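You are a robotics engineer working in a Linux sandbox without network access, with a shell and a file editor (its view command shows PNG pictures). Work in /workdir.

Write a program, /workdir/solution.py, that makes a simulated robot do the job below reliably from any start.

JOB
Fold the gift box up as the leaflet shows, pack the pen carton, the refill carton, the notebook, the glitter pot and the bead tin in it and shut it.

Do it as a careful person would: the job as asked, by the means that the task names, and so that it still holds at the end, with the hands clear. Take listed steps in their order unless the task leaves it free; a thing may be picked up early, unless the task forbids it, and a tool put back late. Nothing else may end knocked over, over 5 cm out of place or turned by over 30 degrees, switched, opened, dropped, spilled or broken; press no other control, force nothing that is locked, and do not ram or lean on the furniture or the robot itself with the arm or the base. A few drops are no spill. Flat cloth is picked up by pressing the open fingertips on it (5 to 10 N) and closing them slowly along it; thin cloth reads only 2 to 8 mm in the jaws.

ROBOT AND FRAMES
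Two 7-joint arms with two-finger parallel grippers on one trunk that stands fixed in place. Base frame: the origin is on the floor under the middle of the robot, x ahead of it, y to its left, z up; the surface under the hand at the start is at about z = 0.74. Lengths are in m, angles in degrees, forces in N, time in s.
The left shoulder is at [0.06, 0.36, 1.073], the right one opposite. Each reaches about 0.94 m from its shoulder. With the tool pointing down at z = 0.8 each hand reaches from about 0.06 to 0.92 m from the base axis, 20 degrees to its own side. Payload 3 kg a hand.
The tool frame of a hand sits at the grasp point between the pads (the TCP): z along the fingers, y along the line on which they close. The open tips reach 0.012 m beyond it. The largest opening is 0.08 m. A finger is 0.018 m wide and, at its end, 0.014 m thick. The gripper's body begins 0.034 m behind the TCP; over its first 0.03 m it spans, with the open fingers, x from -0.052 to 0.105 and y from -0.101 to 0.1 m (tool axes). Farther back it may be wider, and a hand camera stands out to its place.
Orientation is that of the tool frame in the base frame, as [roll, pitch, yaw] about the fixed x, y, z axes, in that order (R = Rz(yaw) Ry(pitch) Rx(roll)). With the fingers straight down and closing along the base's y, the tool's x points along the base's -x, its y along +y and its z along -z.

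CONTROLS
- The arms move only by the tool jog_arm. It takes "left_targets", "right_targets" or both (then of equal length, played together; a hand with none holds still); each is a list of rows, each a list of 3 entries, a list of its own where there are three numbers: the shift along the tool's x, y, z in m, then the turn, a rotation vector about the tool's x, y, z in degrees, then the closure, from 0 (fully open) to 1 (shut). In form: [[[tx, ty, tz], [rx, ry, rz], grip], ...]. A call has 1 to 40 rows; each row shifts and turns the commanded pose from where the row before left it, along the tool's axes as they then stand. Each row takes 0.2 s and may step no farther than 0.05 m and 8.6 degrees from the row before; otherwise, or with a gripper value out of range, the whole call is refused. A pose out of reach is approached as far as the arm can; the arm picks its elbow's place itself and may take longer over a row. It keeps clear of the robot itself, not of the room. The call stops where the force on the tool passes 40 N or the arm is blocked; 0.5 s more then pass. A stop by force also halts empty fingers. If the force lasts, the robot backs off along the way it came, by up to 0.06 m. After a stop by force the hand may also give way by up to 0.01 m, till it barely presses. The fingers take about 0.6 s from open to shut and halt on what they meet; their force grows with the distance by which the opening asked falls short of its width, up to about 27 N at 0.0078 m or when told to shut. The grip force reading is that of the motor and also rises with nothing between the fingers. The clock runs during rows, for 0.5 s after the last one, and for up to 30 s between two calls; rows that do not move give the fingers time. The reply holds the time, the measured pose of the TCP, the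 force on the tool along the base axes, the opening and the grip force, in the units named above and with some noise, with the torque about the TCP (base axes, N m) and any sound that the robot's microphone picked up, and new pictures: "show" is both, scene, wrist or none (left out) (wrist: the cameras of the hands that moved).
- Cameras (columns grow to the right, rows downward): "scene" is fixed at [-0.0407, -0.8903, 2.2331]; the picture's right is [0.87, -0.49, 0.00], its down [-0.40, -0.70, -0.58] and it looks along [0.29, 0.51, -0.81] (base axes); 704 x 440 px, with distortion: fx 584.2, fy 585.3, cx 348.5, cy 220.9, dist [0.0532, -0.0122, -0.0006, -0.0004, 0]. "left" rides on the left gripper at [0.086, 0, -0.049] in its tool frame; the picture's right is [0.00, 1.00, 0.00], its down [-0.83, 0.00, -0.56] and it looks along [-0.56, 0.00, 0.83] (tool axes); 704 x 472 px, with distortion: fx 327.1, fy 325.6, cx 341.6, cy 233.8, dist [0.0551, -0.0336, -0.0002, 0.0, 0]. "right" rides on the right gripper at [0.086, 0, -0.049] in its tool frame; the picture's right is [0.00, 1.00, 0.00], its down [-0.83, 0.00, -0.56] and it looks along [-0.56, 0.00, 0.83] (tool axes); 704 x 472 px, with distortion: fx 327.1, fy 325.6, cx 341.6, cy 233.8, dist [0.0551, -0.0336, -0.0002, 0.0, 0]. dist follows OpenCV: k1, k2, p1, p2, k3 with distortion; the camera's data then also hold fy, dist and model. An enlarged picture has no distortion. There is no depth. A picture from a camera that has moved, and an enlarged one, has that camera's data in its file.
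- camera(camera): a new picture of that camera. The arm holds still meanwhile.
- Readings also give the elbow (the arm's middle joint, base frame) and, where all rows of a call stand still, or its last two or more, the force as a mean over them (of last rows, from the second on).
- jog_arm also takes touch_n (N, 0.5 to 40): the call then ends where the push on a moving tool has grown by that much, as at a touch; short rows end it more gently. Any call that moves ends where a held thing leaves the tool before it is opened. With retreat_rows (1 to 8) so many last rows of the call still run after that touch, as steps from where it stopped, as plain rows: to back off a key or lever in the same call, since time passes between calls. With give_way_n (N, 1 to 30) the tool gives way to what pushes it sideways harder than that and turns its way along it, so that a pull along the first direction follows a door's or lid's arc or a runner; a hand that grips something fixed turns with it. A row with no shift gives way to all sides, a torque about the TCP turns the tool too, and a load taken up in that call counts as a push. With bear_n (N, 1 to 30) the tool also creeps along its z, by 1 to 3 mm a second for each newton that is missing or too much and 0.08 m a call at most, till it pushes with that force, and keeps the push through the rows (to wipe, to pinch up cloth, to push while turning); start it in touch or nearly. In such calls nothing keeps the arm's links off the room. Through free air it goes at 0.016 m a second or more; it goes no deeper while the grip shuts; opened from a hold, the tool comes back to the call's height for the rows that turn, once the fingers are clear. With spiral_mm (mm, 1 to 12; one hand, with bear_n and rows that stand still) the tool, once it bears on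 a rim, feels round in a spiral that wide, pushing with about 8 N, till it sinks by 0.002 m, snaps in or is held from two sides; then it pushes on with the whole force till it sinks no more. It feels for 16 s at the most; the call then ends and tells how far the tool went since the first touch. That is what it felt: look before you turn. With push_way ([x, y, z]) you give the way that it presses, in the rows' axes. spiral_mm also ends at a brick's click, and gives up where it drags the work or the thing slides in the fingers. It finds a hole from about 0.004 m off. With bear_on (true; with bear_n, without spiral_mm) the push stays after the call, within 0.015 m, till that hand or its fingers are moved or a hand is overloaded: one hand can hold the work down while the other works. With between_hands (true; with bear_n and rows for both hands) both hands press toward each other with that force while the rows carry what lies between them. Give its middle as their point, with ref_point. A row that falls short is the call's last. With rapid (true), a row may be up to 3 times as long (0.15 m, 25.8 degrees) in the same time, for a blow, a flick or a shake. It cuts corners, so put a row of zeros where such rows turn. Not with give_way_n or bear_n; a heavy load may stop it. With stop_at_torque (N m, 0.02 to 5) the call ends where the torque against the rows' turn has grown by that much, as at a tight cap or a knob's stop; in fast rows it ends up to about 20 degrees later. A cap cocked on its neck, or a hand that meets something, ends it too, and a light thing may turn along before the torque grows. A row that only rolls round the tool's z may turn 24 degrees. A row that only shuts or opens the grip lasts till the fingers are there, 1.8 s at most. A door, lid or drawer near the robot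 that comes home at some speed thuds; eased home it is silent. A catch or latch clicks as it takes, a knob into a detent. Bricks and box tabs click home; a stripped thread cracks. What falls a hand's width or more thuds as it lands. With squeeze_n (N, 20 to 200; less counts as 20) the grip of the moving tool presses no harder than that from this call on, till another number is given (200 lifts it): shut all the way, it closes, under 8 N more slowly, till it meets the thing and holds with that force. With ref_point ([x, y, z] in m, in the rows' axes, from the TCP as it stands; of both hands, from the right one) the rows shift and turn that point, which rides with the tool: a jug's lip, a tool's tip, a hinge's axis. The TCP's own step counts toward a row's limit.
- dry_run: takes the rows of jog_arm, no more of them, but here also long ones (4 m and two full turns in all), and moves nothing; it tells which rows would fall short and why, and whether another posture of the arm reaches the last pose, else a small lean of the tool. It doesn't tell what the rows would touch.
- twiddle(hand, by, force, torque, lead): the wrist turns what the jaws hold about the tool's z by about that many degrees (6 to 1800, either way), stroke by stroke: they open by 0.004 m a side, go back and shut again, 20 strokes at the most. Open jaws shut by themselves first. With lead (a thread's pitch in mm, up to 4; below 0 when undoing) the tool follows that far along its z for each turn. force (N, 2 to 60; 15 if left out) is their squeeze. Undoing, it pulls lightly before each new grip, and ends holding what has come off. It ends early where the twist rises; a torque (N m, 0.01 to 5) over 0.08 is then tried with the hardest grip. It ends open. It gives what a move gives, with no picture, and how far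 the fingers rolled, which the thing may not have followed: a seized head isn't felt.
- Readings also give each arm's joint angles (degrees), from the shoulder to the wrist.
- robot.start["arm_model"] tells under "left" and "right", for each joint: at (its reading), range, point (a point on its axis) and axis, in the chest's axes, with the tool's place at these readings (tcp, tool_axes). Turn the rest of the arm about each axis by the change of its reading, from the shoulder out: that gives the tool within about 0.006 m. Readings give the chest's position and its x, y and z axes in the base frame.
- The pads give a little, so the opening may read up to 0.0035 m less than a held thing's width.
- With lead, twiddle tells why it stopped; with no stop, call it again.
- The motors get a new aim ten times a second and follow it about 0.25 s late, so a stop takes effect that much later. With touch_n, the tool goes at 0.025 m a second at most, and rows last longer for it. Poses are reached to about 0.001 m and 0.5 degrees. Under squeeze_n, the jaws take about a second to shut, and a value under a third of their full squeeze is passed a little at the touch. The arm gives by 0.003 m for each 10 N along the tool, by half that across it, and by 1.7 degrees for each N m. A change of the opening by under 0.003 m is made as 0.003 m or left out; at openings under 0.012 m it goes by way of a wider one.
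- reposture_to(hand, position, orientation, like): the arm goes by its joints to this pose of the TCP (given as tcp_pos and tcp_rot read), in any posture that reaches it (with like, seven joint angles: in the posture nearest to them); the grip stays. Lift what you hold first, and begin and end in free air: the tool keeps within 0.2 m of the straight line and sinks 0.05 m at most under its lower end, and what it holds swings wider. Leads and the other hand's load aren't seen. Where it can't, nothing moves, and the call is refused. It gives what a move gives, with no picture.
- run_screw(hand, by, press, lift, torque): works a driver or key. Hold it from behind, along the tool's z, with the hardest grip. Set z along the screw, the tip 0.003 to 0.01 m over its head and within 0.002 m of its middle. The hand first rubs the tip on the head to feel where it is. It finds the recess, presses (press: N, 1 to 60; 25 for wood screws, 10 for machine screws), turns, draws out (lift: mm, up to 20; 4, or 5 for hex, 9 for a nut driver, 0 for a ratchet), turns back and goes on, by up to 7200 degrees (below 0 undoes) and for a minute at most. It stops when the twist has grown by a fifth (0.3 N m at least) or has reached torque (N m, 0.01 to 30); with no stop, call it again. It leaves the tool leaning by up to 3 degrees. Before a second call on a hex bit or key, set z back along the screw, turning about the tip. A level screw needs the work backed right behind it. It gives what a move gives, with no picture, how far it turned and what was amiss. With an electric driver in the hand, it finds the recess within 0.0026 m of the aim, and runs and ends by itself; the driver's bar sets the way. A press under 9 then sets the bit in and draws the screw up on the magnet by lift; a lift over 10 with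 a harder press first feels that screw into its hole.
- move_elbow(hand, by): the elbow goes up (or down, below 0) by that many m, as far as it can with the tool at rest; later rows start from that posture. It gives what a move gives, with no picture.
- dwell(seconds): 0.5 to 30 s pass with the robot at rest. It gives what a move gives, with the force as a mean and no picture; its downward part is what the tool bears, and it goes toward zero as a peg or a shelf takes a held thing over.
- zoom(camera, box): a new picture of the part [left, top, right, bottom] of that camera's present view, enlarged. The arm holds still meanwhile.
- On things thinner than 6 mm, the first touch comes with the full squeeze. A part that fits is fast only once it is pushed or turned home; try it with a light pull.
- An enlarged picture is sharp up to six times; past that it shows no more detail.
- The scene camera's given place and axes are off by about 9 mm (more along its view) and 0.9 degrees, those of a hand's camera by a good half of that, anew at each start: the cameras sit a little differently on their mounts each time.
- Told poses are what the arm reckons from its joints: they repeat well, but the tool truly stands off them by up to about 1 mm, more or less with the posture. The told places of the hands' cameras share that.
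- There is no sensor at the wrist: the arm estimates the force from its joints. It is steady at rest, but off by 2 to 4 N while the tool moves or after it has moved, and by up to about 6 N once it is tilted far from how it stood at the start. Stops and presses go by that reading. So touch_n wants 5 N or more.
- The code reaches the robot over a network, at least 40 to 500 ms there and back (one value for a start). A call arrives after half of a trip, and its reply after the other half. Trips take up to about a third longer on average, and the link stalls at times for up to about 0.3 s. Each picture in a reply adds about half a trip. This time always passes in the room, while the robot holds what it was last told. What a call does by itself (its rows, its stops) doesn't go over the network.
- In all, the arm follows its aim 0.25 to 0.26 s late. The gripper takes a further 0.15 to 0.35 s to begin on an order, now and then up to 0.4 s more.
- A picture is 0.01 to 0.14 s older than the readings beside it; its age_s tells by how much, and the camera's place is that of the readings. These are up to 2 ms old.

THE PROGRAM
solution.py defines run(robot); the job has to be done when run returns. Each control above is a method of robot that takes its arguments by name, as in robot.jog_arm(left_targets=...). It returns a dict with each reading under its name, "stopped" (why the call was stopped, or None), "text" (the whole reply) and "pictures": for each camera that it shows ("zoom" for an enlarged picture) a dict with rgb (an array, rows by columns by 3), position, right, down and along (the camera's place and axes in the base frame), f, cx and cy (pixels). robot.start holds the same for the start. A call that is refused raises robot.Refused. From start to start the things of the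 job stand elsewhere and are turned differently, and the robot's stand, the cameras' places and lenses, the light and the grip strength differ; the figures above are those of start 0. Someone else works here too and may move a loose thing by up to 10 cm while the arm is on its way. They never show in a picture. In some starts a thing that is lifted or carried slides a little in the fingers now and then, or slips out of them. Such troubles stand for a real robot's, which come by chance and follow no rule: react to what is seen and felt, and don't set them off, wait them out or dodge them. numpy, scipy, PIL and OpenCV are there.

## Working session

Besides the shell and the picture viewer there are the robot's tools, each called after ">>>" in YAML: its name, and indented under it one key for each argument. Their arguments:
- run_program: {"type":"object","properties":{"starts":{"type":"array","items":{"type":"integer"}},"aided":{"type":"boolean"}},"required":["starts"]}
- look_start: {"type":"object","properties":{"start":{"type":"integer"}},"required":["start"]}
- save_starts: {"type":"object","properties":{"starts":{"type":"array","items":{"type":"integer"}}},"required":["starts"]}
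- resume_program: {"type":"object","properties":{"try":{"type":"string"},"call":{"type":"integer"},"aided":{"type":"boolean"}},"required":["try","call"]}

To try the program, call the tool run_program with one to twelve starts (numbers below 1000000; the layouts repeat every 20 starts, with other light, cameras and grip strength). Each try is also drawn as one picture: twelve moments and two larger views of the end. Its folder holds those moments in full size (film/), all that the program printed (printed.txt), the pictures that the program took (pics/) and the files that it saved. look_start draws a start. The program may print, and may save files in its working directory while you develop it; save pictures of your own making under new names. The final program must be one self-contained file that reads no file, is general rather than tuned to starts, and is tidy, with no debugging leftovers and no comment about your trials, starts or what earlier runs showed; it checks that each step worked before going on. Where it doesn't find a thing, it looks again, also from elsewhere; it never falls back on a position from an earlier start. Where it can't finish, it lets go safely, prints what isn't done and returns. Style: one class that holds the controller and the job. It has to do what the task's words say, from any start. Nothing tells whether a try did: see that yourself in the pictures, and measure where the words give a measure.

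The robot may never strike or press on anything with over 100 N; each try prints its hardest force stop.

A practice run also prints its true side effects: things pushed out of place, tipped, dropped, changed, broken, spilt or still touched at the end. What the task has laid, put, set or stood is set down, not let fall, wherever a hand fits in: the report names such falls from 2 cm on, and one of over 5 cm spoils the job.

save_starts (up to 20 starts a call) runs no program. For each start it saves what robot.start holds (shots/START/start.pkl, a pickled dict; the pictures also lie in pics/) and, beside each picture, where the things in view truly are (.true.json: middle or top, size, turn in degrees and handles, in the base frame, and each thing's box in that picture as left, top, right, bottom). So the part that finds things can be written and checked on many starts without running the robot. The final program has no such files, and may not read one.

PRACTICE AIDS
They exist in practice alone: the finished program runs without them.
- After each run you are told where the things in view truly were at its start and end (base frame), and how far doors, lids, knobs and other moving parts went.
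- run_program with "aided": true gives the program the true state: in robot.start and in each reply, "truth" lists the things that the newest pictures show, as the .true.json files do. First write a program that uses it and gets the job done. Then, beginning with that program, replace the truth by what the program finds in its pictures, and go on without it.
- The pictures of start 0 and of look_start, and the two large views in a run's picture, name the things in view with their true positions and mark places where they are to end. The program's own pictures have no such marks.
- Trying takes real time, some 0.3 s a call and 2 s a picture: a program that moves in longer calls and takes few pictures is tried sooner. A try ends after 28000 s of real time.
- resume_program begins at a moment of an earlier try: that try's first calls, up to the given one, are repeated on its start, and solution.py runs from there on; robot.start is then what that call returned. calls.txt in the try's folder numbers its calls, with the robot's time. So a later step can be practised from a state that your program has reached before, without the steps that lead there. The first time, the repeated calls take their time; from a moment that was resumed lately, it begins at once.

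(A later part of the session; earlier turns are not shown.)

```bash
cd /workdir; cat src/c_see.py src/d_find.py
```

```text
    # ---------------------------------------------------------------- seeing

    def view(self, hand):
        """A picture of a hand's camera, with a map of how pink it is. Burnt-out pixels count as half pink."""
        picture = self.call('camera', camera=hand)['pictures'][hand]
        return self.develop(hand, picture, self.measured(hand), self.width(hand))

    @staticmethod
    def develop(hand, picture, pose, width):
        rgb = cv2.GaussianBlur(picture['rgb'].astype(np.float32), (0, 0), 0.7)
        light = cv2.GaussianBlur(rgb.sum(2), (0, 0), 5) + 60
        pink = rgb @ np.float32([1, -1.6, 0.6]) / light / 0.08 + 0.5 * np.clip((rgb.min(2) - 235) / 15, 0, 1)
        return SimpleNamespace(hand=hand, picture=picture, rgb=rgb, pink=pink, pose=pose, width=width)

    def eye(self, view):
        """The camera's place and axes, corrected for the way it sits on its mount."""
        picture, mount = view.picture, self.mount[view.hand]
        axes = np.array([picture['right'], picture['down'], picture['along']]).T
        return 1000 * np.array(picture['position']) - TABLE * UP + axes @ mount[:3], axes @ turn(mount[3:])

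    def pixels(self, view, points):
        place, axes = self.eye(view)
        picture, seen = view.picture, (points - place) @ axes
        x, y = np.moveaxis(seen[..., :2] / np.maximum(seen[..., 2:], 1), -1, 0)
        k1, k2, p1, p2, k3 = picture.get('dist', np.zeros(5))
        r2 = np.minimum(x * x + y * y, 2)
        gain = 1 + r2 * (k1 + r2 * (k2 + r2 * k3))
        u, v = x * gain + 2 * p1 * x * y + p2 * (r2 + 2 * x * x), y * gain + p1 * (r2 + 2 * y * y) + 2 * p2 * x * y
        return np.stack([picture['cx'] + picture['f'] * u, picture['cy'] + picture.get('fy', picture['f']) * v], -1)

    def in_sight(self, view, points):
        """Which points lie in the picture and are not hidden by the hand's own fingers."""
        uv = self.pixels(view, points)
        inside = ((uv > 4) & (uv < vec(*view.pink.shape[::-1]) - 5)).all(-1)
        position, axes = view.pose
        start, end = (self.eye(view)[0] - position) @ axes, (points - position) @ axes
        for x in (-9, 9):
            share = (start[0] - x) / np.maximum(start[0] - end[..., 0], 1e-3)
            y, z = (start[k] + share * (end[..., k] - start[k]) for k in (1, 2))
            gap = abs(y) - view.width / 2
            inside &= ~((share < 1) & (z < 15) & (gap > -3) & (gap < 17 + 0.4 * (12 - z)))
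        return inside

    @staticmethod
    def sample(image, uv):
        return cv2.remap(image, np.clip(uv, -9, 9999).astype(np.float32), None, cv2.INTER_LINEAR,
                         borderMode=cv2.BORDER_REPLICATE)

    def plan_view(self, view, middle, reach, height, scale):
        """The picture as seen straight from above on a level plane; rows follow y, columns x."""
        steps = np.arange(-reach, reach + 0.1, scale)
        x, y = np.meshgrid(middle[0] + steps, middle[1] + steps)
        points = np.stack([x, y, np.full_like(x, height)], -1)
        uv = self.pixels(view, points)
        return self.sample(view.rgb, uv), self.sample(view.pink, uv), self.in_sight(view, points)

    @staticmethod
    def edge_ways(rgb, seen):
        """Direction of the edge at each pixel, as cosine and sine of twice its angle, faded out where it is weak."""
        image = np.log(rgb + 25)
        dx, dy = (cv2.Sobel(image, cv2.CV_32F, 1 - k, k) for k in (0, 1))
        strength = ((dx * dx + dy * dy).sum(2) + 0.12) / np.maximum(seen, 1e-6)
        return np.dstack([(dx * dx - dy * dy).sum(2), (2 * dx * dy).sum(2)]) / strength[..., None]

    @staticmethod
    def match(maps, pattern, middle, scale, yaws):
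        """The best place for a pattern on plan views. pattern(yaw) gives points and their weights in each map."""
        maps, best = maps.astype(np.float32), (-np.inf, None)
        for yaw in yaws:
            points, weights = pattern(yaw)
            cells = np.round(placed(points, (0, 0, yaw))[:, 1::-1] / scale).astype(int)
            size = abs(cells).max(0)
            kernel = np.zeros((*(2 * size + 1), maps.shape[2]), np.float32)
            np.add.at(kernel, tuple((cells + size).T), weights)
            score = sum(cv2.filter2D(maps[..., k], -1, kernel[..., k], borderType=cv2.BORDER_CONSTANT)
                        for k in range(maps.shape[2]))
            _, top, _, cell = cv2.minMaxLoc(score)
            if top > best[0]:
                best = top, vec(*(middle[:2] + (vec(*cell) - (len(score) - 1) / 2) * scale), yaw)
        return best

    # ---------------------------------------------------------------- finding the box

    def shape(self):
        """For each panel, the turn and shift that take it from the flat card to where it is now."""
        frames = {}
        for name, panel in PANELS.items():
            if panel.parent is None:
                frames[name] = placed(np.eye(3), (0, 0, self.box[2])).T, vec(*self.box[:2], HALF)
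            else:
                (axes, origin), fold = frames[panel.parent], turn(panel.axis * self.angle[name])
                frames[name] = axes @ fold, origin + axes @ (panel.hinge - fold @ panel.hinge)
        return frames

    @staticmethod
    def first_hit(frames, eye, points):
        """How far toward each point a ray goes until it meets the card, 1 being at the point."""
        nearest = np.full(len(points), np.inf)
        for name, (axes, origin) in frames.items():
            start, way = (eye - origin) @ axes, (points - eye) @ axes
            share = -start[2] / (way[:, 2] + 1e-9)
            inside = ((start + share[:, None] * way) @ PANELS[name].sides.T < PANELS[name].limits + 1).all(1)
            nearest = np.where(inside & (share > 0), np.minimum(nearest, share), nearest)
        return nearest

    def outline(self, view, names=PANELS, cuts=False):
        """The edges of the card that the view should show against something else than card."""
        frames, eye, parts = self.shape(), self.eye(view)[0], []
        for name in names:
            panel, (axes, origin) = PANELS[name], frames[name]
            toward = unit((eye - origin) @ axes - panel.points)
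            outward = unit(np.cross(np.cross(panel.normals, UP), toward))
            outward *= np.sign((outward * panel.normals).sum(1))[:, None]
            local = panel.points + HALF * np.where(panel.crease[:, None], outward, UP * np.sign(toward[:, 2:]))
            cut = ~panel.crease & ((toward * panel.normals).sum(1) > 0.5) & cuts
            parts.append((np.full(len(local), name, object), local, local @ axes.T + origin, outward @ axes.T,
                          np.cross(panel.normals, UP) @ axes.T, cut, abs(toward[:, 2]) > 0.12))
        owner, local, points, outward, tangent, cut, facing = (np.concatenate(part) for part in zip(*parts))
        distance = np.linalg.norm(points - eye, axis=1)
        clear = np.isinf(self.first_hit(frames, eye, points + outward * (3 + distance / 150)[:, None]))
        if cuts:
            clear |= cut & ((1 - self.first_hit(frames, eye, points)) * distance < 4)
        keep = clear & facing & self.in_sight(view, points)
        points, uv = points[keep], self.pixels(view, points[keep])
        normal = unit(self.pixels(view, points + tangent[keep]) - uv)[:, ::-1] * (1, -1)
        normal *= np.sign(((self.pixels(view, points + outward[keep]) - uv) * normal).sum(1))[:, None]
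        return SimpleNamespace(view=view, owner=owner[keep], local=local[keep], points=points, uv=uv, normal=normal,
                               scale=distance[keep] / view.picture['f'])

    def snap(self, edges, reach):
        """For each point of an outline, how far along its normal the pink ends, in pixels, and how sharply."""
        if not len(edges.uv):
            return np.zeros(0), np.zeros(0)
        limit = np.maximum(reach / edges.scale, 1.5)
        steps = np.arange(-np.ceil(min(limit.max(), 30)) - 2, np.ceil(min(limit.max(), 30)) + 2.1, 0.5)
        tangent = edges.normal[:, ::-1] * (1, -1)
        line = edges.uv[:, None] + steps[:, None] * edges.normal[:, None]
        pink = sum(self.sample(edges.view.pink, line + k * tangent[:, None]) for k in (-2, 0, 2)) / 3
        drop, steps = pink[:, :-6] - pink[:, 6:], steps[3:-3]
        drop = np.where(pink[:, 6:] < np.maximum(0.7 * pink[:, :-6], 0.55), drop, 0)
        best = np.argmax(np.where(abs(steps) <= limit[:, None], drop, -9), 1)
        rows = np.arange(len(best))
        near = np.clip(best[:, None] + np.arange(-3, 4), 0, len(steps) - 1)
        weight = np.maximum(drop[rows[:, None], near] - 0.5 * drop[rows, best][:, None], 0) + 1e-6
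        return (steps[near] * weight).sum(1) / weight.sum(1), np.clip(drop[rows, best] / 0.45, 0, 1)

    def fit(self, views, hinges=(), mounts=(), reaches=(8, 4, 2.5), move=True):
        """Lay the model on the pictures, by the box's place and the folds and camera mounts that are named."""
        def state():
            return np.concatenate([self.box, [self.angle[name] for name in hinges], *(self.mount[h] for h in mounts)])

        def take(values):
            self.box = values[:3]
            self.angle.update(zip(hinges, values[3:]))
            self.mount.update(zip(mounts, values[3 + len(hinges):].reshape(-1, 6)))

        def misses(values):
            take(values)
            frames, rows = self.shape(), [(values - guess) / doubt]
            for edges, shift, weight in found:
                points = np.empty_like(edges.local)
                for name in set(edges.owner):
                    mine = edges.owner == name
                    points[mine] = edges.local[mine] @ frames[name][0].T + frames[name][1]
                miss = ((self.pixels(edges.view, points) - edges.uv) * edges.normal).sum(1) - shift
                miss /= np.hypot(0.5, 0.5 / edges.scale) * reach / 2.5
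                rows.append(weight * np.sign(miss) * np.sqrt(np.log1p(miss * miss)))
            return np.concatenate(rows)

        guess = state()
        guess[3 + len(hinges):] = 0
        doubt = np.r_[vec(5, 5, 1.5) * (1 if move else 0.03), [5] * len(hinges), [3, 3, 3, 0.4, 0.4, 0.4] * len(mounts)]
        for reach in reaches:
            found = [(edges, *self.snap(edges, reach)) for edges in map(self.outline, views)]
            found = [(edges, shift, sharp * (sharp > 0.4)) for edges, shift, sharp in found]
            take(least_squares(misses, state(), x_scale=doubt, max_nfev=12).x)

    def agreement(self, views, names=PANELS, cuts=False):
        """How many points of the model's outline the pictures bear out, and their share of those not burnt out."""
        good = known = 0
        for edges in (self.outline(view, names, cuts) for view in views):
            if len(edges.uv):
                sharp = self.snap(edges, 1.5)[1] > 0.4
                burnt = self.sample(edges.view.rgb, (edges.uv - 2 * edges.normal)[None])[0].min(1) > 230
                good, known = good + sharp.sum(), known + (sharp | ~burnt).sum()
        return good, good / max(known, 1)

    def seek_box(self, views, reach, swing):
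        """Try places and turns round the expected one, and keep that which shows pink inside the outline only."""
        outlines, best = [self.outline(view) for view in views], (-np.inf, None)
        steps = np.arange(-reach, reach + 1, 8)
        shifts = np.stack([*np.meshgrid(steps, steps), np.zeros((len(steps),) * 2)], -1).reshape(-1, 1, 3)
        middle = vec(*self.box[:2], 0)
        for yaw in np.arange(-swing, swing + 1, 2.5):
            score = np.zeros(len(shifts))
            for edges in (edges for edges in outlines if len(edges.uv)):
                points = (edges.points[::2] - middle) @ spin(yaw).T + middle + shifts
                uv, gap = self.pixels(edges.view, points), (7 / edges.scale[:, None] * edges.normal)[::2]
                inner, outer = (np.clip(self.sample(edges.view.pink, uv + k * gap), 0.2, 0.8) for k in (-1, 1))
                score += ((inner - outer) * self.in_sight(edges.view, points)).sum(1)
            if score.max() > best[0]:
                best = score.max(), self.box + shifts[score.argmax(), 0] + yaw * UP
        self.box = best[1]

    def gauge(self, views, name, low, high):
        """Measure the fold of a panel, which is looked for between two angles."""
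        family = [name]
        for child, panel in PANELS.items():
            family += [child] * (panel.parent in family)
        scores = []
        for self.angle[name] in (angles := np.arange(low, high + 1, 2.0)):
            scores.append(sum((self.snap(self.outline(view, family, True), 1)[1] - 0.35).sum() for view in views))
        self.angle[name] = angles[np.argmax(np.convolve(np.pad(scores, 1, 'edge'), [1, 2, 1], 'valid'))]
        return self.angle[name]

    # ---------------------------------------------------------------- finding the other things

    def edge_map(self, views, middle, reach, height):
        """The edges that the views agree on in a level plane, at 2 mm a pixel, without those of pink things."""
        total, count = 0, 0
        for view in views:
            rgb, pink, seen = self.plan_view(view, middle, reach, height, 2)
            seen = cv2.erode(np.uint8(seen & (pink < 0.75)), np.ones((7, 7))) > 0
            total, count = total + self.edge_ways(cv2.GaussianBlur(rgb, (0, 0), 0.8), seen), count + seen
        return total / np.maximum(count, 1)[..., None]

    @staticmethod
    def edge_pattern(points, normals):
        def pattern(yaw):
            twice = 2 * np.radians(bearing(normals.T) + yaw)
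            return points, np.stack([np.cos(twice), np.sin(twice)], 1) / len(points)
        return pattern

    def find_room(self, views):
        """The table's near edge, the line that the leaflet stands on, and the board."""
        middle, reach = vec(600, 0), 560
        xs = middle[0] + np.arange(-reach, reach + 1, 2)
        ground = self.edge_map(views, middle, reach, 0)
        profile = np.percentile(cv2.blur(ground[..., 0], (1, 41)), 65, axis=0) * (xs < self.box[0] - 60)
        self.table_edge = xs[profile > 0.6 * profile.max()].max() - 2
        pattern = self.edge_pattern(*dots(oblong(*BOARD[:2]), 4)[:2])
        board_score, self.board = self.match(self.edge_map(views, middle, reach, BOARD[2]), pattern, middle, 2,
                                             np.arange(0, 180, 2))
        grid = np.stack([*np.meshgrid(xs, xs - middle[0] + middle[1]), np.zeros((len(xs),) * 2)], -1)
        beyond = ((grid - vec(*self.box[:2], 0)) @ spin(self.box[2]))[..., 0] > 100
        ground *= (beyond & (self.off_board(grid) > 20))[..., None]
        line = np.outer(np.arange(-0.5, 0.5, 0.01) * LEAFLET[0], (0, 1, 0))
        pattern = self.edge_pattern(line, np.tile(vec(1, 0, 0), (len(line), 1)))
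        leaflet_score, self.leaflet = self.match(ground, pattern, middle, 2, np.arange(-40, 41))
        return profile.max(), board_score, leaflet_score

    def off_board(self, points):
        """How far points lie outside the board."""
        beyond = abs(((points - vec(*self.board[:2], 0)) @ spin(self.board[2]))[..., :2]) - vec(*BOARD[:2]) / 2
        return np.linalg.norm(np.maximum(beyond, 0), axis=-1) + np.minimum(beyond.max(-1), 0)

    def find_item(self, name, view, middle, reach, floor, yaws=np.arange(0, 180, 3)):
        """Score (2 at best) and place of an item that lies at the height floor within reach of middle."""
        (length, width, height), hues, _ = ITEMS[name]
        corners = [along(a) * length / 2 for a in range(0, 360, 10)] if length == width else oblong(length, width)
        points, normals, _ = dots(corners, 2)

        def search(middle, reach, scale, yaws):
            eye = self.eye(view)[0] - vec(*middle[:2], floor)
            parallax = vec(*eye[:2], 0) * height / eye[2]

            def pattern(yaw):
                ways = self.edge_pattern(points, normals)(yaw)[1]
                foot = parallax @ spin(yaw)
                outer = points + 2.5 * normals + np.outer(normals @ foot > 0, foot)
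                weights = np.zeros((3, len(points), 3))
                weights[0, :, :2], weights[1, :, 2], weights[2, :, 2] = ways, 1 / len(points), -1 / len(points)
                weights[2] *= hues is not None
                return np.vstack([points, points - 1.5 * normals, outer]), weights.reshape(-1, 3)

            rgb, _, seen = self.plan_view(view, middle, reach + length / 2, floor + height, scale)
            hue, tint, _ = cv2.split(cv2.cvtColor(rgb, cv2.COLOR_RGB2HSV))
            tint = np.clip((tint - 0.15) / 0.12, 0, 1) * (np.ptp(rgb, axis=2) > 14)
            colour = 0.5 - tint if hues is None else tint * (hue > hues[0]) * (hue < hues[1])
            ways = self.edge_ways(cv2.GaussianBlur(rgb, (0, 0), 0.8 / scale), seen)
            return self.match(np.dstack([ways, colour * seen]), pattern, middle, scale, yaws)

        place = search(middle, reach, 1.25, [0] if length == width else yaws)[1]
        return search(place, 12, 0.75, [0] if length == width else place[2] + np.arange(-3, 3.1, 0.5))
```

```bash
cd /workdir; cat dev/lib.py; cat dev/mk.sh
```

```text
import json, math, pickle
import numpy as np, cv2
from scipy.spatial.transform import Rotation as Rot
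np.set_printoptions(precision=4,suppress=True,linewidth=200)
def rx(a): return Rot.from_euler('x',a,degrees=True).as_matrix()
def ry(a): return Rot.from_euler('y',a,degrees=True).as_matrix()
def rz(a): return Rot.from_euler('z',a,degrees=True).as_matrix()
DOWN=np.diag([-1.,1,-1])
V=lambda *a: np.array(a,float)
MODEL={'left': {'at': [-13.81, -20.45, 0.92, 143.05, 0.55, 57.43, -13.31], 'point': [[0.06, 0.36, 0.0], [0.06, 0.36, 0.0], [-0.0472, 0.3336, 0.2961], [0.0281, 0.3508, 0.3249], [0.3866, 0.434, 0.1875], [0.3866, 0.434, 0.1875], [0.4722, 0.4539, 0.0805]], 'axis': [[0.0, 0.0, -1.0], [-0.2387, 0.9711, 0.0], [0.3393, 0.0834, -0.937], [-0.2241, 0.9746, 0.0056], [-0.8203, -0.1917, 0.5388], [-0.2291, 0.9734, -0.0025], [-0.0001, 0.0025, 1.0]], 'tcp': [0.4722, 0.4537, -0.0195]}, 'right': {'at': [29.17, 20.05, 4.71, 99.95, -1.87, 60.09, 34.54], 'point': [[0.06, -0.36, 0.0], [0.06, -0.36, 0.0], [0.1546, -0.3072, 0.2968], [0.2187, -0.2636, 0.2686], [0.5283, -0.0538, 0.1485], [0.5283, -0.0538, 0.1485], [0.6008, -0.004, 0.0415]], 'axis': [[0.0, 0.0, 1.0], [-0.4875, 0.8731, 0.0], [0.2994, 0.1672, 0.9394], [-0.5532, 0.8326, 0.0282], [0.714, 0.4913, -0.4989], [-0.567, 0.8237, -0.0002], [-0.0002, -0.0003, -1.0]], 'tcp': [0.6008, -0.004, -0.0585]}}
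class Quit(Exception): pass
class Dev:
    def __init__(s,robot,frame=None):
        s.r=robot; s.last=robot.start; s.cmd={}; s.grip={}; s.T={}; s.n=0
        for h in('left','right'):
            s.cmd[h]=s.meas(h); s.grip[h]=float(np.clip(1-robot.start[h+'_width']/0.08,0,1))
            if s.grip[h]<0.01: s.grip[h]=0.
            if s.grip[h]>0.98: s.grip[h]=1.
        s.note(robot.start); s.model=robot.start.get('arm_model') or MODEL
        if frame is not None: s.setframe(*frame)
        elif 'gift box' in s.T: s.truthframe()
    def setframe(s,x,y,yaw): s.o=V(x,y,0.74); s.B=rz(yaw); s.yaw=yaw
    def truthframe(s):
        b=s.T['gift box']; s.setframe(b['centre'][0],b['centre'][1],(b['yaw']+360)%360-180)
    def note(s,r):
        if 'left_tcp_pos' in r and 'right_tcp_pos' in r: s.last=r
        else: s.last={**s.last,**r}
        t=r.get('truth')
        if t:
            s.fresh=[x['name'] for x in t]
            for x in t: s.T[x['name']]=x
        return r
    def meas(s,h):
        return V(*s.last[h+'_tcp_pos']),Rot.from_euler('xyz',s.last[h+'_tcp_rot'],degrees=True).as_matrix()
    def W(s,p): return s.o+s.B@(np.array(p,float)/1000)
    def L(s,p): return 1000*s.B.T@(np.array(p,float)-s.o)
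    def tip(s,h):
        p,R=s.meas(h); return s.L(p+R@V(0,0,0.012))
    def pose(s,p,R,off=(0,0,12)):
        """tool point off (mm) at box point p (mm), R in box axes"""
        Rw=s.B@R; return s.W(p)-Rw@(np.array(off,float)/1000),Rw
    def path(s,h,way,v,w):
        p,R=s.cmd[h]; g=s.grip[h]; out=[]
        for q in way:
            p2,R2=q[0],q[1]; g2=q[2] if len(q)>2 and q[2] is not None else g
            rv=Rot.from_matrix(R.T@R2).as_rotvec()
            n=max(1,math.ceil(np.linalg.norm(p2-p)/(v*0.2)-1e-6),math.ceil(np.degrees(np.linalg.norm(rv))/(w*0.2)-1e-6))
            for k in range(1,n+1): out.append((p+(p2-p)*k/n,R@Rot.from_rotvec(rv*k/n).as_matrix(),g2))
            p,R,g=p2,R2,g2
        return out
    def move(s,left=None,right=None,v=0.2,w=40,quiet=True,**o):
        P={h:s.path(h,way,v,w) for h,way in(('left',left),('right',right)) if way}
        n=max(len(p) for p in P.values())
        for h in P: P[h]+= [P[h][-1]]*(n-len(P[h]))
        for i in range(0,n,40):
            a={}
            for h in P:
                p,R=s.cmd[h]; rows=[]
                for p2,R2,g in P[h][i:i+40]:
                    rows.append([(R.T@(p2-p)).tolist(),Rot.from_matrix(R.T@R2).as_rotvec(degrees=True).tolist(),float(g)]); p,R=p2,R2
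                a[h+'_targets']=rows; s.cmd[h]=(p,R); s.grip[h]=g
            r=s.note(s.r.jog_arm(**a,**o)); s.n+=1
            if not quiet: print(r['text'])
            for l in r['text'].split('\n'):
                if 'out of reach' in l: print('  !',s.n,l.replace('out of reach, approached as far as the arm can','')[:150])
            if r['stopped']:
                print('  call',s.n,r['stopped'].replace('the force on the tool passed its limit','')[:70].split('(the read')[0])
                for h in P: s.cmd[h]=s.meas(h)
                return r
            for h in P:
                e=np.linalg.norm(s.meas(h)[0]-s.cmd[h][0])
                if e>0.045: print([l for l in r['text'].split('\n') if not l.startswith(('left_','right_','chest','time_s','truth'))],f'call {s.n} {h} off by {e:.3f} q {s.last[h+"_joint angles"]}'); raise Quit
        return r
    def state(s,tag=''):
        print(tag,'n',s.n,'t',s.last['time_s'],' '.join(f"{h[0]} tip {s.tip(h).round(1)} F {(s.B.T@V(*s.last[h+'_wrist_force'])).round(1)} w {s.last[h+'_width']}" for h in('left','right')))
    def angles(s,tag=''):
        b=s.T['gift box']
        print(tag,'n',s.n,'box',s.L(b['centre']).round(0),round((b['yaw']-s.yaw+360)%360-180,1),'tilt',b['tilt'],{n[9:]:s.T[n]['now'] for n in s.fresh if 'now' in s.T[n] and abs(s.T[n]['now'])>0.5})
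    def cam(s,c):
        s.n+=1; return s.note(s.r.camera(camera=c))['pictures'][c]
    def zoomat(s,c,pw,half):
        k=s.camd(c); d=pw-V(*k['position']); z=d@V(*k['along'])
        u=k['cx']+k['f']*(d@V(*k['right']))/z; vv=k['cy']+k['f']*(d@V(*k['down']))/z; r=k['f']*half/z
        H,W=k['rgb'].shape[:2]; a=H/W
        s.n+=1
        return s.note(s.r.zoom(camera=c,box=[max(0,u-r),max(0,vv-r*a),min(W,u+r),min(H,vv+r*a)]))['pictures']['zoom']
    def camd(s,c):
        if c=='scene':
            if not hasattr(s,'sc'): s.sc=s.r.start.get('pictures',{}).get('scene') or s.cam('scene')
            return s.sc
        p,R=s.meas(c)
        return dict(position=p+R@V(.086,0,-.049),right=R@V(0,1,0),down=R@V(-.827,0,-.562),along=R@V(-.562,0,.827),f=327,cx=342,cy=234,rgb=np.zeros((472,704)))
    def snap(s,tag='',p=(0,0,20),half=0.25,c='scene'):
        s.zoomat(c,s.W(p),half); s.angles(tag)
def run(robot):
    try: main(robot)
    except Quit: pass
#!/bin/bash
cat /workdir/dev/lib.py - > /workdir/solution.py
```

```bash
cd /workdir; cat dev/h1.py dev/h2.py
```

```text
Z=V(0,0,1); SH={'left':V(.06,.36,0),'right':V(.06,-.36,0)}; SG={'left':1,'right':-1}; OTHER={'left':'right','right':'left'}
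def U(a): return V(np.cos(np.radians(a)),np.sin(np.radians(a)))
def N(a): return U(a+90)
def edge(L,th): return V(0,1.45)+L*U(th)-1.45*N(th)
def ang(d,name): return d.T.get('gift box '+name,{'now':0})['now']
def turn(v): return Rot.from_rotvec(v,degrees=True).as_matrix()
def tool(cam,top=(0,0)):
    """camera toward cam; top of the hand leaning by |top| degrees toward top"""
    x=V(cam[0],cam[1],0)/np.hypot(*cam); return turn(V(-top[1],top[0],0))@np.stack([x,np.cross(-Z,x),-Z],1)
def jac(d,h):
    m=d.model[h]; q=d.last[h+'_joint angles']; P=np.array(m['point']); A=np.array(m['axis']); t=np.array(m['tcp'])
    for i in range(7):
        R=Rot.from_rotvec(A[i]*np.radians(q[i]-m['at'][i])).as_matrix()
        P[i+1:]=(P[i+1:]-P[i])@R.T+P[i]; A[i+1:]=A[i+1:]@R.T; t=R@(t-P[i])+P[i]
    return np.vstack([np.cross(A,t-P).T,A.T])
def load(d,h,pose,F,at,M=(0,0,0)):
    p,R=pose[:2]; F=d.B@V(*F); W=np.r_[F,np.cross(d.W(at)-p,F)+d.B@V(*M)]; J=jac(d,h)
    e=J@(V(.5,.5,.5,.5,1.4,1.4,1.4)/1000*(J.T@W)); e[:3]+=R@(V(.145,.145,.29)/1000*(R.T@F)); e[3:]+=np.radians(1.7)*W[3:]
    return (p+e[:3],Rot.from_rotvec(e[3:]).as_matrix()@R)+tuple(pose[2:])
def place(d,h,at,R,off=(0,0,12),w=None,F=None):
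    P=d.pose(at,R,off)+(None if w is None else float(np.clip(1-w/80,0,1)),)
    return P if F is None else load(d,h,P,F,at)
def split(h,p,R):
    a=np.cross(Z,-R[:,2]); s=np.linalg.norm(a); tilt=a/max(s,1e-9)*np.degrees(np.arctan2(s,-R[2,2])); x=turn(-tilt)@R[:,0]
    az=np.degrees(np.arctan2(*(p-SH[h])[1::-1])); q7=(SG[h]*(np.degrees(np.arctan2(x[1],x[0]))-az-180)+225)%360-225
    return tilt,az+180+SG[h]*q7
def travel(d,h,P,z=0.835,v=0.25):
    """up, across and down to P, turning the wrist the way that its range allows"""
    p0,R0=d.cmd[h]; p1,R1=P[:2]; t0,y0=split(h,p0,R0); t1,y1=split(h,p1,R1); way=[]
    a=V(p0[0],p0[1],max(p0[2],z)); b=V(p1[0],p1[1],max(p1[2],z))
    if a[2]>p0[2]+1e-4: way.append((a,R0))
    n=int(max(np.linalg.norm(b-a)/0.045,np.hypot(y1-y0,np.linalg.norm(t1-t0))/8))+1
    for k in np.arange(1,n+1)/n: way.append((a+(b-a)*k,turn(t0+(t1-t0)*k)@tool(U(y0+(y1-y0)*k)),P[2]))
    n=int(np.ceil((b[2]-p1[2])/0.015))
    return d.move(**{h:way+way[-1:]+[(p1+(b-p1)*k/n,R1,P[2]) for k in range(n-1,0,-1) if k<5]+[P]},v=v,w=42)
def park(d,h):
    travel(d,h,(V(0.40,0.36,0.98) if h=='left' else V(0.40,-0.50,0.98),tool(U(180)),None))
def force(d,h,F0=0): return d.B.T@V(*d.last[h+'_wrist_force'])-F0
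def hold(d,h,p,cam,top=(0,0),w=80,F=31,z=0.835):
    R=tool(cam,top); low=R.T@-Z; off=V(9*np.sign(round(low[0],3)),(w/2+14)*np.sign(round(low[1],3)),12)
    P=lambda z,F=None:place(d,h,V(p[0],p[1],z),R,off,w,F)
    travel(d,h,P(12),z=z); F0=force(d,h)
    d.move(**{h:[P(3.2),P(3.2,(0,0,-F*0.8))]},v=0.02); f=force(d,h,F0)[2]
    d.move(**{h:[P(3.2,(0,0,-(F*1.8-f)))]},v=0.02); print(' hold %.0f'%f,force(d,h,F0).round(),end='')
    d.held=(h,P)
def unhold(d,z=150):
    h,P=d.held; d.move(**{h:[P(6)]},v=0.03); d.move(**{h:[P(z)]})
class Pad:
    def __init__(s,d,h,p,u,cam):
        s.d,s.h=d,h; s.p=V(p[0],p[1],0); s.u=V(u[0],u[1],0); s.cam=cam; s.s=np.sign(tool(cam)[:,1]@s.u); s.c=tool(cam)[:,0]
    def __call__(s,uz,F=None,w=80,lean=0,y=None,x=0,pitch=0,yaw=0):
        """pad corner x (toward the camera) at uz; pitch lowers the camera side, yaw brings the camera side inward"""
        at=s.p+s.u*uz[0]+Z*uz[1]+s.c*x
        R=turn(np.cross(s.u,s.c)*yaw)@turn(np.cross(Z,s.c)*pitch)@tool(s.cam,s.u[:2]*lean)
        return place(s.d,s.h,at,R,(x,s.s*(w/2 if y is None else y),12),w,None if F is None else s.u*F[0]+Z*F[1])
    def uz(s,y,x=0):
        p,R=s.d.meas(s.h); q=s.d.L(p+R@V(x,s.s*y,12)/1000)-s.p; return V(q@s.u,q[2])
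    def f(s,F0): F=force(s.d,s.h,F0); return V(F@s.u,F[2]).round(1)
def lift(d,A,L,push=9,th1=36,name=None,dbg=False,w=80):
    h=A.h; k=dict(w=w,lean=2.1,x=-8.5,yaw=-5); F0=0; PM=16
    def mv(way,tag=None,**o):
        r=d.move(**{h:way},**o,**({'show':'scene'} if tag and dbg else {}))
        if tag and dbg: print(' |',tag,A.uz(w/2,-8.5).round(1),A.uz(w/2,8.5)[1].round(1),A.f(F0),ang(d,name),end='')
    travel(d,h,A((L+3,8),**k)); F0=force(d,h)
    mv([A((L+3,0.6),**k),A((L+3,0.4),(0,-5),**k)],v=0.015); z0=A.uz(w/2,-8.5)[1]; dz=z0-0.1
    mv([A((L+3,dz),(0,-1),**k),A((L,dz),(0,-1),**k),A((L,dz),(-push*.7,-2),**k)],v=0.01); u,z=A.uz(w/2,-8.5); f=A.f(F0)[0]
    L2=u+0.04*f; print(' z0 %.1f z %.1f u %.1f f %.1f'%(z0,z,u-L,f),end='')
    way=[A((L2,dz),(-push,-1),**k)]
    for p in np.arange(2,PM+1,2): rise=17*np.sin(np.radians(p))+0.4; way.append(A((L2-rise**2/2/L,dz+rise),(-push,rise/6),**k,pitch=p))
    mv(way,'pitch',v=0.02,w=12)
    E=V(L2-0.3,dz+rise); F=(-push,0.8); th=np.degrees(rise/L); drop=rise-dz-0.4
    k.update(pitch=PM,yaw=0); way=[A(E,F,**k)]; E=V(E[0],dz+0.4); k.update(x=8.5,yaw=5)
    mv(way+[A(E,F,**k)],'yaw',w=20)
    way=[A(edge(L2,t)-V(0,drop),(-push*0.85,min(t/8,2.5)),**k) for t in np.arange(430/L,th1+1,3)]
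    mv(way,'top',v=0.03)
    th=0.6*(th1-14); mv([A(edge(L2,t)-V(0,drop),(-push*(t-th)/(th1-th),0),**k) for t in np.linspace(th1,th,5)[1:]]+[A(edge(L2+5,th),**k),A((L2+5,40),**k)],v=0.05,show='scene')
    b=d.T['gift box']; print(' rest',ang(d,name),d.L(b['centre']).round()[:2],np.round(d.last[h+'_joint angles']))
def sweep(d,A0,L,th0,th1,name=None,extra=0.016):
    A=lambda *a,**k:A0(*a,pitch=16,**k); A.h=A0.h; A.f=A0.f
    h=A.h; mv=lambda way,**o:d.move(**{h:way},**o); E=edge(L,th0); z0=max(6.2,E[1]-9); gap=E[1]-z0
    travel(d,h,A((E[0]+4,z0)),z=0.78); F0=force(d,h); way=[]
    M=lambda th:(min(0.012*(th-th0),0.19)+extra*max(0,th-134))*1000
    for th in np.arange(th0,88,5):
        E=edge(L,th); T=M(th)/L; H=T/(U(th)[1]+0.35*U(th)[0]); way.append(A((E[0],min(E[1]-gap,L-10)),(-H,0.35*H*(th<65))))
    for th in np.r_[np.arange(92,th1-3,6),th1]: way.append(A(edge(L-10,th),M(th)/(L-10)*N(th),x=8.5))
    mv(way,v=0.05,show='wrist'); print(' top',ang(d,name),A.f(F0),[ang(d,name[:-4]+e+' ear') for e in('front','back')],end=''); d.note(d.r.dwell(seconds=5)); d.n+=1
    r=0.6*(th1-14); E=edge(L,min(r,88))
    mv([A(edge(L-10,th),x=8.5) for th in np.arange(th1-10,90,-10)]+[A((E[0]+5,L-10)),A((E[0]+5,62))],v=0.1,show='both')
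    b=d.T['gift box']; print(' rest',ang(d,name),d.L(b['centre']).round()[:2],round((b['yaw']-d.yaw+360)%360-180))
def frame(d): d.cam('scene'); d.truthframe()
def rest(d,h,y=190): travel(d,h,place(d,h,(0,SG[h]*y,110),tool((0,SG[h]),(0,10*SG[h]))))
def side(d,sx,push=11,dbg=False):
    name='left side' if sx>0 else 'right side'; print(name,end=''); h='right' if sx>0 else 'left'; o=OTHER[h]
    frame(d); hold(d,o,(22*sx,68*SG[o]),(0,SG[o]),(0,19*SG[o]))
    for k in range(5):
        A=Pad(d,h,(91.5*sx,66*SG[h]),(sx,0),(0,SG[h]))
        if ang(d,name)>6: break
        lift(d,A,47.5,push,name=name,dbg=dbg); d.truthframe()
    else: raise Quit
    d.move(**{h:[A((55,40),pitch=16)]})
    unhold(d,12); hold(d,o,(-16*sx,66*SG[o]),(0,SG[o]),z=0.765)
    sweep(d,A,47.5,ang(d,name),148,name); rest(d,h); unhold(d,70); rest(d,o)
def ear(d,h,sx,sy,psi1=160,skip=0,dwell=4):
    nm=('left ' if sx>0 else 'right ')+('front' if sy>0 else 'back')+' ear'; sd='left side' if sx>0 else 'right side'
    sg=np.radians(86); er=V(sx*np.cos(sg),0,np.sin(sg)); n=V(-sx*np.sin(sg),0,np.cos(sg)); Y=V(0,sy,0)
    h0=V(91.5*sx,93.3*sy,1.45); zt=15; w=50; pts=[]; R=tool((0,sy),(0,12*sy)); s=np.sign(R[0,1]*sx)
    C=[R@V(a*9,s*(w/2+b),-z)+V(0,0,zt) for a in(-1,1) for b,z in((0,0),(0,16),(14,0),(22,32))]
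    for psi in np.radians(np.r_[-36,np.arange(-24,psi1,12),psi1]):
        e=np.cos(psi)*Y+np.sin(psi)*n; m=np.sin(psi)*Y-np.cos(psi)*n
        mid=h0+20*er+38*e; mh=V(m[0],m[1],0)/np.linalg.norm(m[:2])
        c=V(mid[0]-sx*(w/2+7),mid[1],0); c+=mh*(1.45-min((c+k-h0)@m for k in C))/(mh@m); pts.append(c+V(0,0,zt))
    P=lambda p,z=0:place(d,h,p+V(0,0,z),R,w=w)
    travel(d,h,P(pts[skip]),z=0.815); F0=force(d,h); log=[]
    for a,b in((skip+1,12),(12,99)):
        d.move(**{h:[P(p) for p in pts[a:b]]},v=0.08,show='wrist'); log.append((ang(d,nm),ang(d,sd),force(d,h,F0).round().tolist()))
    if dwell: d.note(d.r.dwell(seconds=dwell)); d.n+=1
    d.move(**{h:[P(p) for p in pts[-2:7:-1]]+[P(pts[8],48)]},v=0.12,show='wrist')
    print(nm,log,'->',ang(d,nm))
def ears(d):
    for sy,h in((-1,'right'),(1,'left')):
        o=OTHER[h]; frame(d); hold(d,o,(0,70*SG[o]),(0,SG[o]),F=18)
        for sx in(-1,1): ear(d,h,sx,sy)
        if sy>0:
            for sx in(-1,1): seat(d,h,sx)
        rest(d,h); unhold(d,70); rest(d,o)
def seat(d,h,sx):
    name='left side' if sx>0 else 'right side'; A=Pad(d,h,(91.5*sx,66*SG[h]),(sx,0),(0,SG[h])); P=lambda u,z=36,F=None:A((u,z),F,pitch=10); a=ang(d,name)
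    travel(d,h,P(24),z=0.815); F0=force(d,h); d.move(**{h:[P(1.5,F=(-3,0))]},v=0.05,show='wrist'); print(name,a,ang(d,name),A.f(F0),end=' ')
    d.move(**{h:[P(24),P(24,62)]},v=0.06,show='wrist'); print(ang(d,name))
FW=('front wall','wall top','inner wall','right side','left side','right front ear','left front ear')
def fw(d): return [ang(d,n) if 'gift box '+n in d.fresh else None for n in FW]
def snd(r): return [l for l in r['text'].split('\n') if not l.startswith(('left_','right_','chest','time_s','truth','pictures')) and ('sound' in l or 'click' in l or 'hear' in l)]
def chain(t1,rho,r,n=-1.45):
    """point on the outer face of the inner wall, r from its crease"""
    return V(0,1.45)+48.2*U(t1)+6.5*U(t1+rho*0.55)+r*U(t1+rho)+n*N(t1+rho)
def roll(d,h,cam,th0,dbg=True):
    A=Pad(d,h,(0,96.5),(0,1),cam); w=48; F0=0
    C=lambda uz,F=None:A(uz,F,w=w,y=-(w/2+14))
    def mv(way,tag,**o):
        r=d.move(**{h:way},show='wrist' if dbg else 'none',**o)
        print(' |',tag,fw(d),A.uz(0).round(1),A.f(F0),d.last[h+'_width'],snd(r))
        if r['stopped']: raise Quit
    E=chain(th0,0,45.3); travel(d,h,C((E[0]+9,E[1]-12)),z=0.80); F0=force(d,h)
    up=[C(chain(t,(t-th0)/5,45.3)+V(3,-12)) for t in np.arange(th0,56,6)]+[C(chain(*q),(-2,0)) for q in((62,14,32),(70,14,31),(78,14,30),(85,14,30))]
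    mv(up,'up',v=0.08); d.note(d.r.dwell(seconds=4)); d.n+=1
    mv([C(chain(t,4,32)) for t in(75,65,55,47)]+[C((85,80))],'free',v=0.08)
    t0=ang(d,'front wall')
    T=lambda uz,lean,F=None:A(uz,F,w=w,y=-(w/2+7),lean=lean)
    mv([T((85,100),20),T(chain(t0,2.6,53,0),28)],'over',v=0.08)
    mv([T(chain(t0,2.6,45.3,0),28),T(chain(t0+2,8,45.3,0),28,-9*U(55))],'on',v=0.02)
    mv([T(chain(t,r,45.3,0),l,-f*U(90-a)) for t,r,l,f,a in((t0+4,13,28,9,34),(60,20,27,8,33),(65,30,23,7,26),(70,40,19,6,20))],'c',v=0.04)
    mv([T(chain(t,r,45.3),l,-f*U(90-a)) for t,r,l,f,a in((75,50,14,5,14),(80,60,9,5,9),(84,70,4,5,5),(86,80,0,5,2))],'d',v=0.04)
    B=lambda u,z,w,F=None:A((u,z),F,w=w,y=-w/2)
    mv([B(-38,55,w,(0,-6)),B(-37,49,w,(0,-6)),B(-35.5,43,w,(0,-6))],'e',v=0.04)
    w=40; mv([B(-35,42,48,(0,-6))[:2]+(1-w/80,),B(-34.5,41,44,(0,-6))[:2]+(1-w/80,),B(-34,40,w,(0,-6)),B(-33,32,w,(0,-5))],'f',v=0.04)
    M=lambda u,z,w,F=None:A((u,z),F,w=w,y=0)
    mv([M(-10,26,32),M(-7,18,24)],'g',v=0.04)
    mv([M(-4,14,16)]*3,'h')
    mv([M(-3.25,14,4)]*4,'i')
    mv([M(-3.25,14,30)]*3,'j')
    mv([M(-3.25,70,30)],'k')
```

```bash
cd /workdir; cat dev/h4.py dev/h5.py
```

```text
LN=('back wall','lid','lid flap','right lid wing','left lid wing','right back ear')
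def ln(d): return [ang(d,n) if 'gift box '+n in d.fresh else None for n in LN]
def repost(d,h,P,like=None):
    like=like or ([-14,10,0,120,0,55,-13] if h=='left' else [10,10,0,120,0,55,13])
    r=d.note(d.r.reposture_to(hand=h,position=P[0].tolist(),orientation=Rot.from_matrix(P[1]).as_euler('xyz',degrees=True).tolist(),like=like)); d.n+=1; d.cmd[h]=d.meas(h)
    print('repost',np.round(r[h+'_joint angles']))
def lidpt(tb,tl,r=183.1,n=0): return V(0,1.45)+48*U(tb)+r*U(tb+tl)+n*N(tb+tl)
def lidpush(d,tb,tl,p,r=165,F=0,w=60,up=0):
    """right hand, leaning back by p, with the fingers' sides on the lid's end or their tips on its face"""
    th=tb+tl; R=tool((0,-1),(0,-p)); q=lidpt(tb,tl,r,-1.45-up); off=V(-9,0,12)
    if th+p<90: q=lidpt(tb,tl,184,-1); off=V(-9,0,12-(183-r))
    if th+p>180: off=V(9,0,12)
    n=N(th)
    return place(d,'right',V(0,-96.5-q[0],q[1]),R,off,w,F*V(0,-n[0],n[1]))
def wing(d,sx,th1=130):
    name='left lid wing' if sx>0 else 'right lid wing'; print(name,end=''); h='right'
    frame(d); hold(d,'left',(10*sx,-168),(0,1),(0,19),z=0.80)
    for k in range(5):
        A=Pad(d,h,(87*sx,-290),(sx,0),(0,-1))
        if ang(d,name)>6: break
        lift(d,A,39.5,11,th1=40,name=name); d.truthframe()
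    else: raise Quit
    d.move(**{h:[A((50,40),pitch=16)]})
    unhold(d,12); hold(d,'left',(-16*sx,-168),(0,1),(0,10),z=0.765)
    sweep(d,A,39.5,ang(d,name),th1,name,0); unhold(d,12)
def flap(d,th1=145):
    name='lid flap'; h='right'; print(name,end=''); L=40.1
    frame(d); hold(d,'left',(0,-180),(0,1),(0,10),z=0.765)
    for k in range(5):
        A=Pad(d,h,(0,-327.6),(0,-1),(-1,0))
        if ang(d,name)>6: break
        lift(d,A,L,11,th1=44,name=name,w=50); d.truthframe()
    else: raise Quit
    R=tool((0,-1),(0,-14)); P=lambda uz,F=(0,0):place(d,h,V(0,-327.6-uz[0],uz[1]),R,(-9,0,12),50,V(0,-F[0],F[1]))
    th0=ang(d,name); E=edge(L,th0); z0=max(5.6,E[1]-9); gap=E[1]-z0; back=gap*np.tan(np.radians(14))
    travel(d,h,P((E[0]+3,z0)),z=0.80); F0=force(d,h); way=[]; M=lambda th:min(0.012*(th-th0),0.18)*1000
    for th in np.arange(th0,88,5):
        E=edge(L,th); T=M(th)/L; H=T/(U(th)[1]+0.35*U(th)[0]); z=min(E[1]-gap,L-10); way.append(P((E[0]-max(E[1]-z,0)*0.25*(th<75),z),(-H,0.35*H*(th<65))))
    for th in np.r_[np.arange(92,th1-3,6),th1]: way.append(P(edge(L-10,th),M(th)/(L-10)*N(th)))
    d.move(**{h:way},v=0.05,show='wrist'); print(' top',ang(d,name),force(d,h,F0).round(),end=''); d.note(d.r.dwell(seconds=4)); d.n+=1
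    d.move(**{h:[P(edge(L-10,th)) for th in np.arange(th1-10,90,-10)]+[P((12,L-10)),P((12,70))]},v=0.1,show='both'); print(' rest',ang(d,name),'n',d.n)
def drag(d,dx,dy,dyaw,y=20):
    P=lambda z,w:place(d,'left',(-92,y,z),tool((0,1)),w=w)
    travel(d,'left',P(24,30)); d.move(left=[P(24,0)]*4); p,R=d.cmd['left']; Q=rz(dyaw); way=[]
    q=d.o+d.B@V(dx,dy,0)/1000+Q@(p-d.o); d.move(left=[(q,Q@R)],v=0.05,w=12); d.move(left=[(q,Q@R,0.75)]*3+[(q+V(0,0,0.05),Q@R)],v=0.1,show='wrist')
    e=(d.o+d.B@V(dx,dy,0)/1000,d.yaw+dyaw); d.truthframe(); print(' dragged',d.L(e[0]).round(),e[1]-d.yaw)
def lmv(d,way,tag,F0=0,h='right',**o):
    r=d.move(**{h:way},show='both',**o); b=d.T['gift box']
    print(' |',tag,d.n,ln(d)[:5],d.tip(h).round(),force(d,h,F0).round(1),*snd(r),d.L(b['centre']).round()[:2])
    if r['stopped']: raise Quit
def lidup(d,f=88):
    h='right'; A=Pad(d,h,(0,-96.5),(0,-1),(-1,0))
    def G(t,w,up=0):
        tl=min(t/2,22); return A(lidpt(t-tl,tl)+(22+up)*U(t+f),w=w,y=0,lean=-(t+f-90))
    travel(d,h,G(0,30)); F0=force(d,h); d.move(right=[G(0,0)]*4)
    lmv(d,[G(t,0) for t in range(4,49,4)],'lift',F0,v=0.1); d.note(d.r.dwell(seconds=3)); d.n+=1
    lmv(d,[G(t,0) for t in(40,32,24,18)]+[G(18,40)]*3+[G(18,40,40)],'free',F0,v=0.1)
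    lean=lambda t:np.interp(t,[8,50,90],[10,35,40])
    P=lidpush(d,6,6,10); travel(d,h,(P[0]+d.B@V(0,-0.015,0),)+P[1:],z=0.87); F0=force(d,h)
    lmv(d,[lidpush(d,t,np.interp(t,[6,22],[6,22]),lean(t),F=1) for t in np.arange(6,87,4)],'up',F0,v=0.1)
    d.note(d.r.dwell(seconds=4)); d.n+=1
    lmv(d,[lidpush(d,t,np.interp(t,[45,85],[5,20]),lean(t),F=0) for t in np.arange(80,30,-6)],'back',F0,v=0.1)
def close(d):
    R=tool((0,1),(0,40)); P=lambda z,F=None,y=97:place(d,'left',V(0,y,z),R,(9,0,12),80,F)
    travel(d,'left',P(60),z=0.86); G0=force(d,'left'); d.move(left=[P(51),P(51,(0,0,-14))],v=0.02); print(force(d,'left',G0).round(),d.tip('left').round(1))
    lean=lambda t:np.interp(t,[8,50,90,130,180],[10,35,40,25,0]); F0=force(d,'right')
    S=lambda tb,tl,**k:lidpush(d,tb,tl,min(lean(tb+tl),179-tb-tl),**k)
    lmv(d,[S(t,np.interp(t,[35,50],[9,20])) for t in np.arange(35,88,4)]+[S(90,t) for t in(24,28,32)],'32',F0,v=0.1)
    for ts in((36,40,44,48),(52,56,60),(64,68,72),(75,78,80)): lmv(d,[S(90,t,F=2) for t in ts],ts[-1],F0,v=0.05)
    d.move(left=[P(52),P(58,y=105),P(75,y=150)],v=0.05)
    lmv(d,[S(90,t,F=3) for t in(83,86,89)],89,F0,v=0.03); lmv(d,[S(90,91,F=10)],91,F0,v=0.03); d.note(d.r.dwell(seconds=4)); d.n+=1
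    lmv(d,[S(90,90,up=15)],'off',F0,v=0.03); lmv(d,[S(90,90,up=80)],'off',F0); d.note(d.r.dwell(seconds=10)); d.n+=1; d.zoomat('left',d.W((0,80,50)),0.12); d.snap('end',(0,0,30),0.2)
def lidA(d,tb,tl,r,p,F=0,up=0):
    """right hand, jaws across the hinge, leaning back by p: its front finger on the lid"""
    th=tb+tl; R=tool((-1,0),(0,-p)); s=np.sign(R[1,1]); q=lidpt(tb,tl,r,-1.45-up); off=V(0,s*(54 if th+p<180 else 40),12)
    if th+p-14<90: q=lidpt(tb,tl,184,-1); off=V(0,s*(54+(183-r)*0.25),12-(183-r))
    n=N(th); return place(d,'right',V(0,-96.5-q[0],q[1]),R,off,80,F*V(0,-n[0],n[1]))
def straddle(d,tl,F=0,up=0,gap=0.3):
    e=np.radians(90-tl); rr=np.arange(40,100,.1); dy=1.45+gap+rr*np.cos(e)-1.45*np.sin(e); dz=49.45+1.45*np.cos(e)+rr*np.sin(e)-38
    i=np.argmin(abs(np.hypot(dy,dz)-80)); return lidA(d,90,tl,rr[i],np.degrees(np.arctan2(dz[i],dy[i])),F,up)
def tuck(d,tl,tf,r,F=0,out=0):
    t=90+tl+tf; q=lidpt(90,tl)+r*U(t)-(1.45+out)*N(t); n=N(t)
    return place(d,'left',V(0,-96.5-q[0],q[1]),tool((0,1),(0,40)),(-9,0,12),50,F*V(0,-n[0],n[1]))
def close2(d,f0):
    R=tool((0,1),(0,40)); P=lambda z,F=None,y=97:place(d,'left',V(0,y,z),R,(9,0,12),50,F)
    travel(d,'left',P(60),z=0.86); G0=force(d,'left'); d.move(left=[P(51),P(51,(0,0,-14))],v=0.02)
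    tb,tl=ang(d,'back wall'),ang(d,'lid'); S=lidA(d,tb,tl,171,20); travel(d,'right',(S[0]+d.B@V(0,-.02,0),)+S[1:],z=0.95); F0=force(d,'right')
    lmv(d,[lidA(d,t,np.interp(t,[tb,tb+15],[tl,20]),171,np.interp(t,[tb,60],[20,35])) for t in np.arange(tb,88,4)]+[lidA(d,90,t,171,35) for t in(24,28)],28,F0,v=0.1)
    lmv(d,[lidA(d,90,t,np.interp(t,[28,50],[171,90]),35,F=1) for t in np.arange(30,51,4)],50,F0,v=0.08)
    d.move(left=[P(52),P(58,y=105),P(85,y=160)],v=0.06)
    lmv(d,[lidA(d,90,54,82,34,F=2)]+[straddle(d,t,2,gap=g) for t,g in((58,8),(62,6),(66,4),(70,2),(73,.3))],73,F0,v=0.04)
    G0=force(d,'left'); d.move(left=[tuck(d,73,f0,30,out=10)],v=0.08)
    lmv(d,[tuck(d,73,t,30,min((t-f0)/5,3)) for t in np.linspace(f0,101,7)],'tuck',G0,h='left',v=0.02); print(force(d,'right',F0).round(1))
    d.move(left=[tuck(d,t,101,30-(t-73)*2.2,3) for t in(75,77,79,81)],right=[straddle(d,t,3) for t in(75,77,79,81)],v=0.02,show='both'); d.angles(); print(force(d,'left',G0).round(1),force(d,'right',F0).round(1))
    lmv(d,[tuck(d,81,101,12,out=8),P(85,y=160)],'away',G0,h='left',v=0.05)
    for t in(84,87,90,92): lmv(d,[straddle(d,t,5)],t,F0,v=0.02)
    d.note(d.r.dwell(seconds=4)); d.n+=1
    lmv(d,[straddle(d,90,up=6,gap=6)],'off',F0,v=0.03); p,R=d.cmd['right']; lmv(d,[(p+V(0,0,.08),R)],'off',F0); d.note(d.r.dwell(seconds=10)); d.n+=1; d.zoomat('left',d.W((0,80,50)),0.12); d.snap('end',(0,0,30),0.2)
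```

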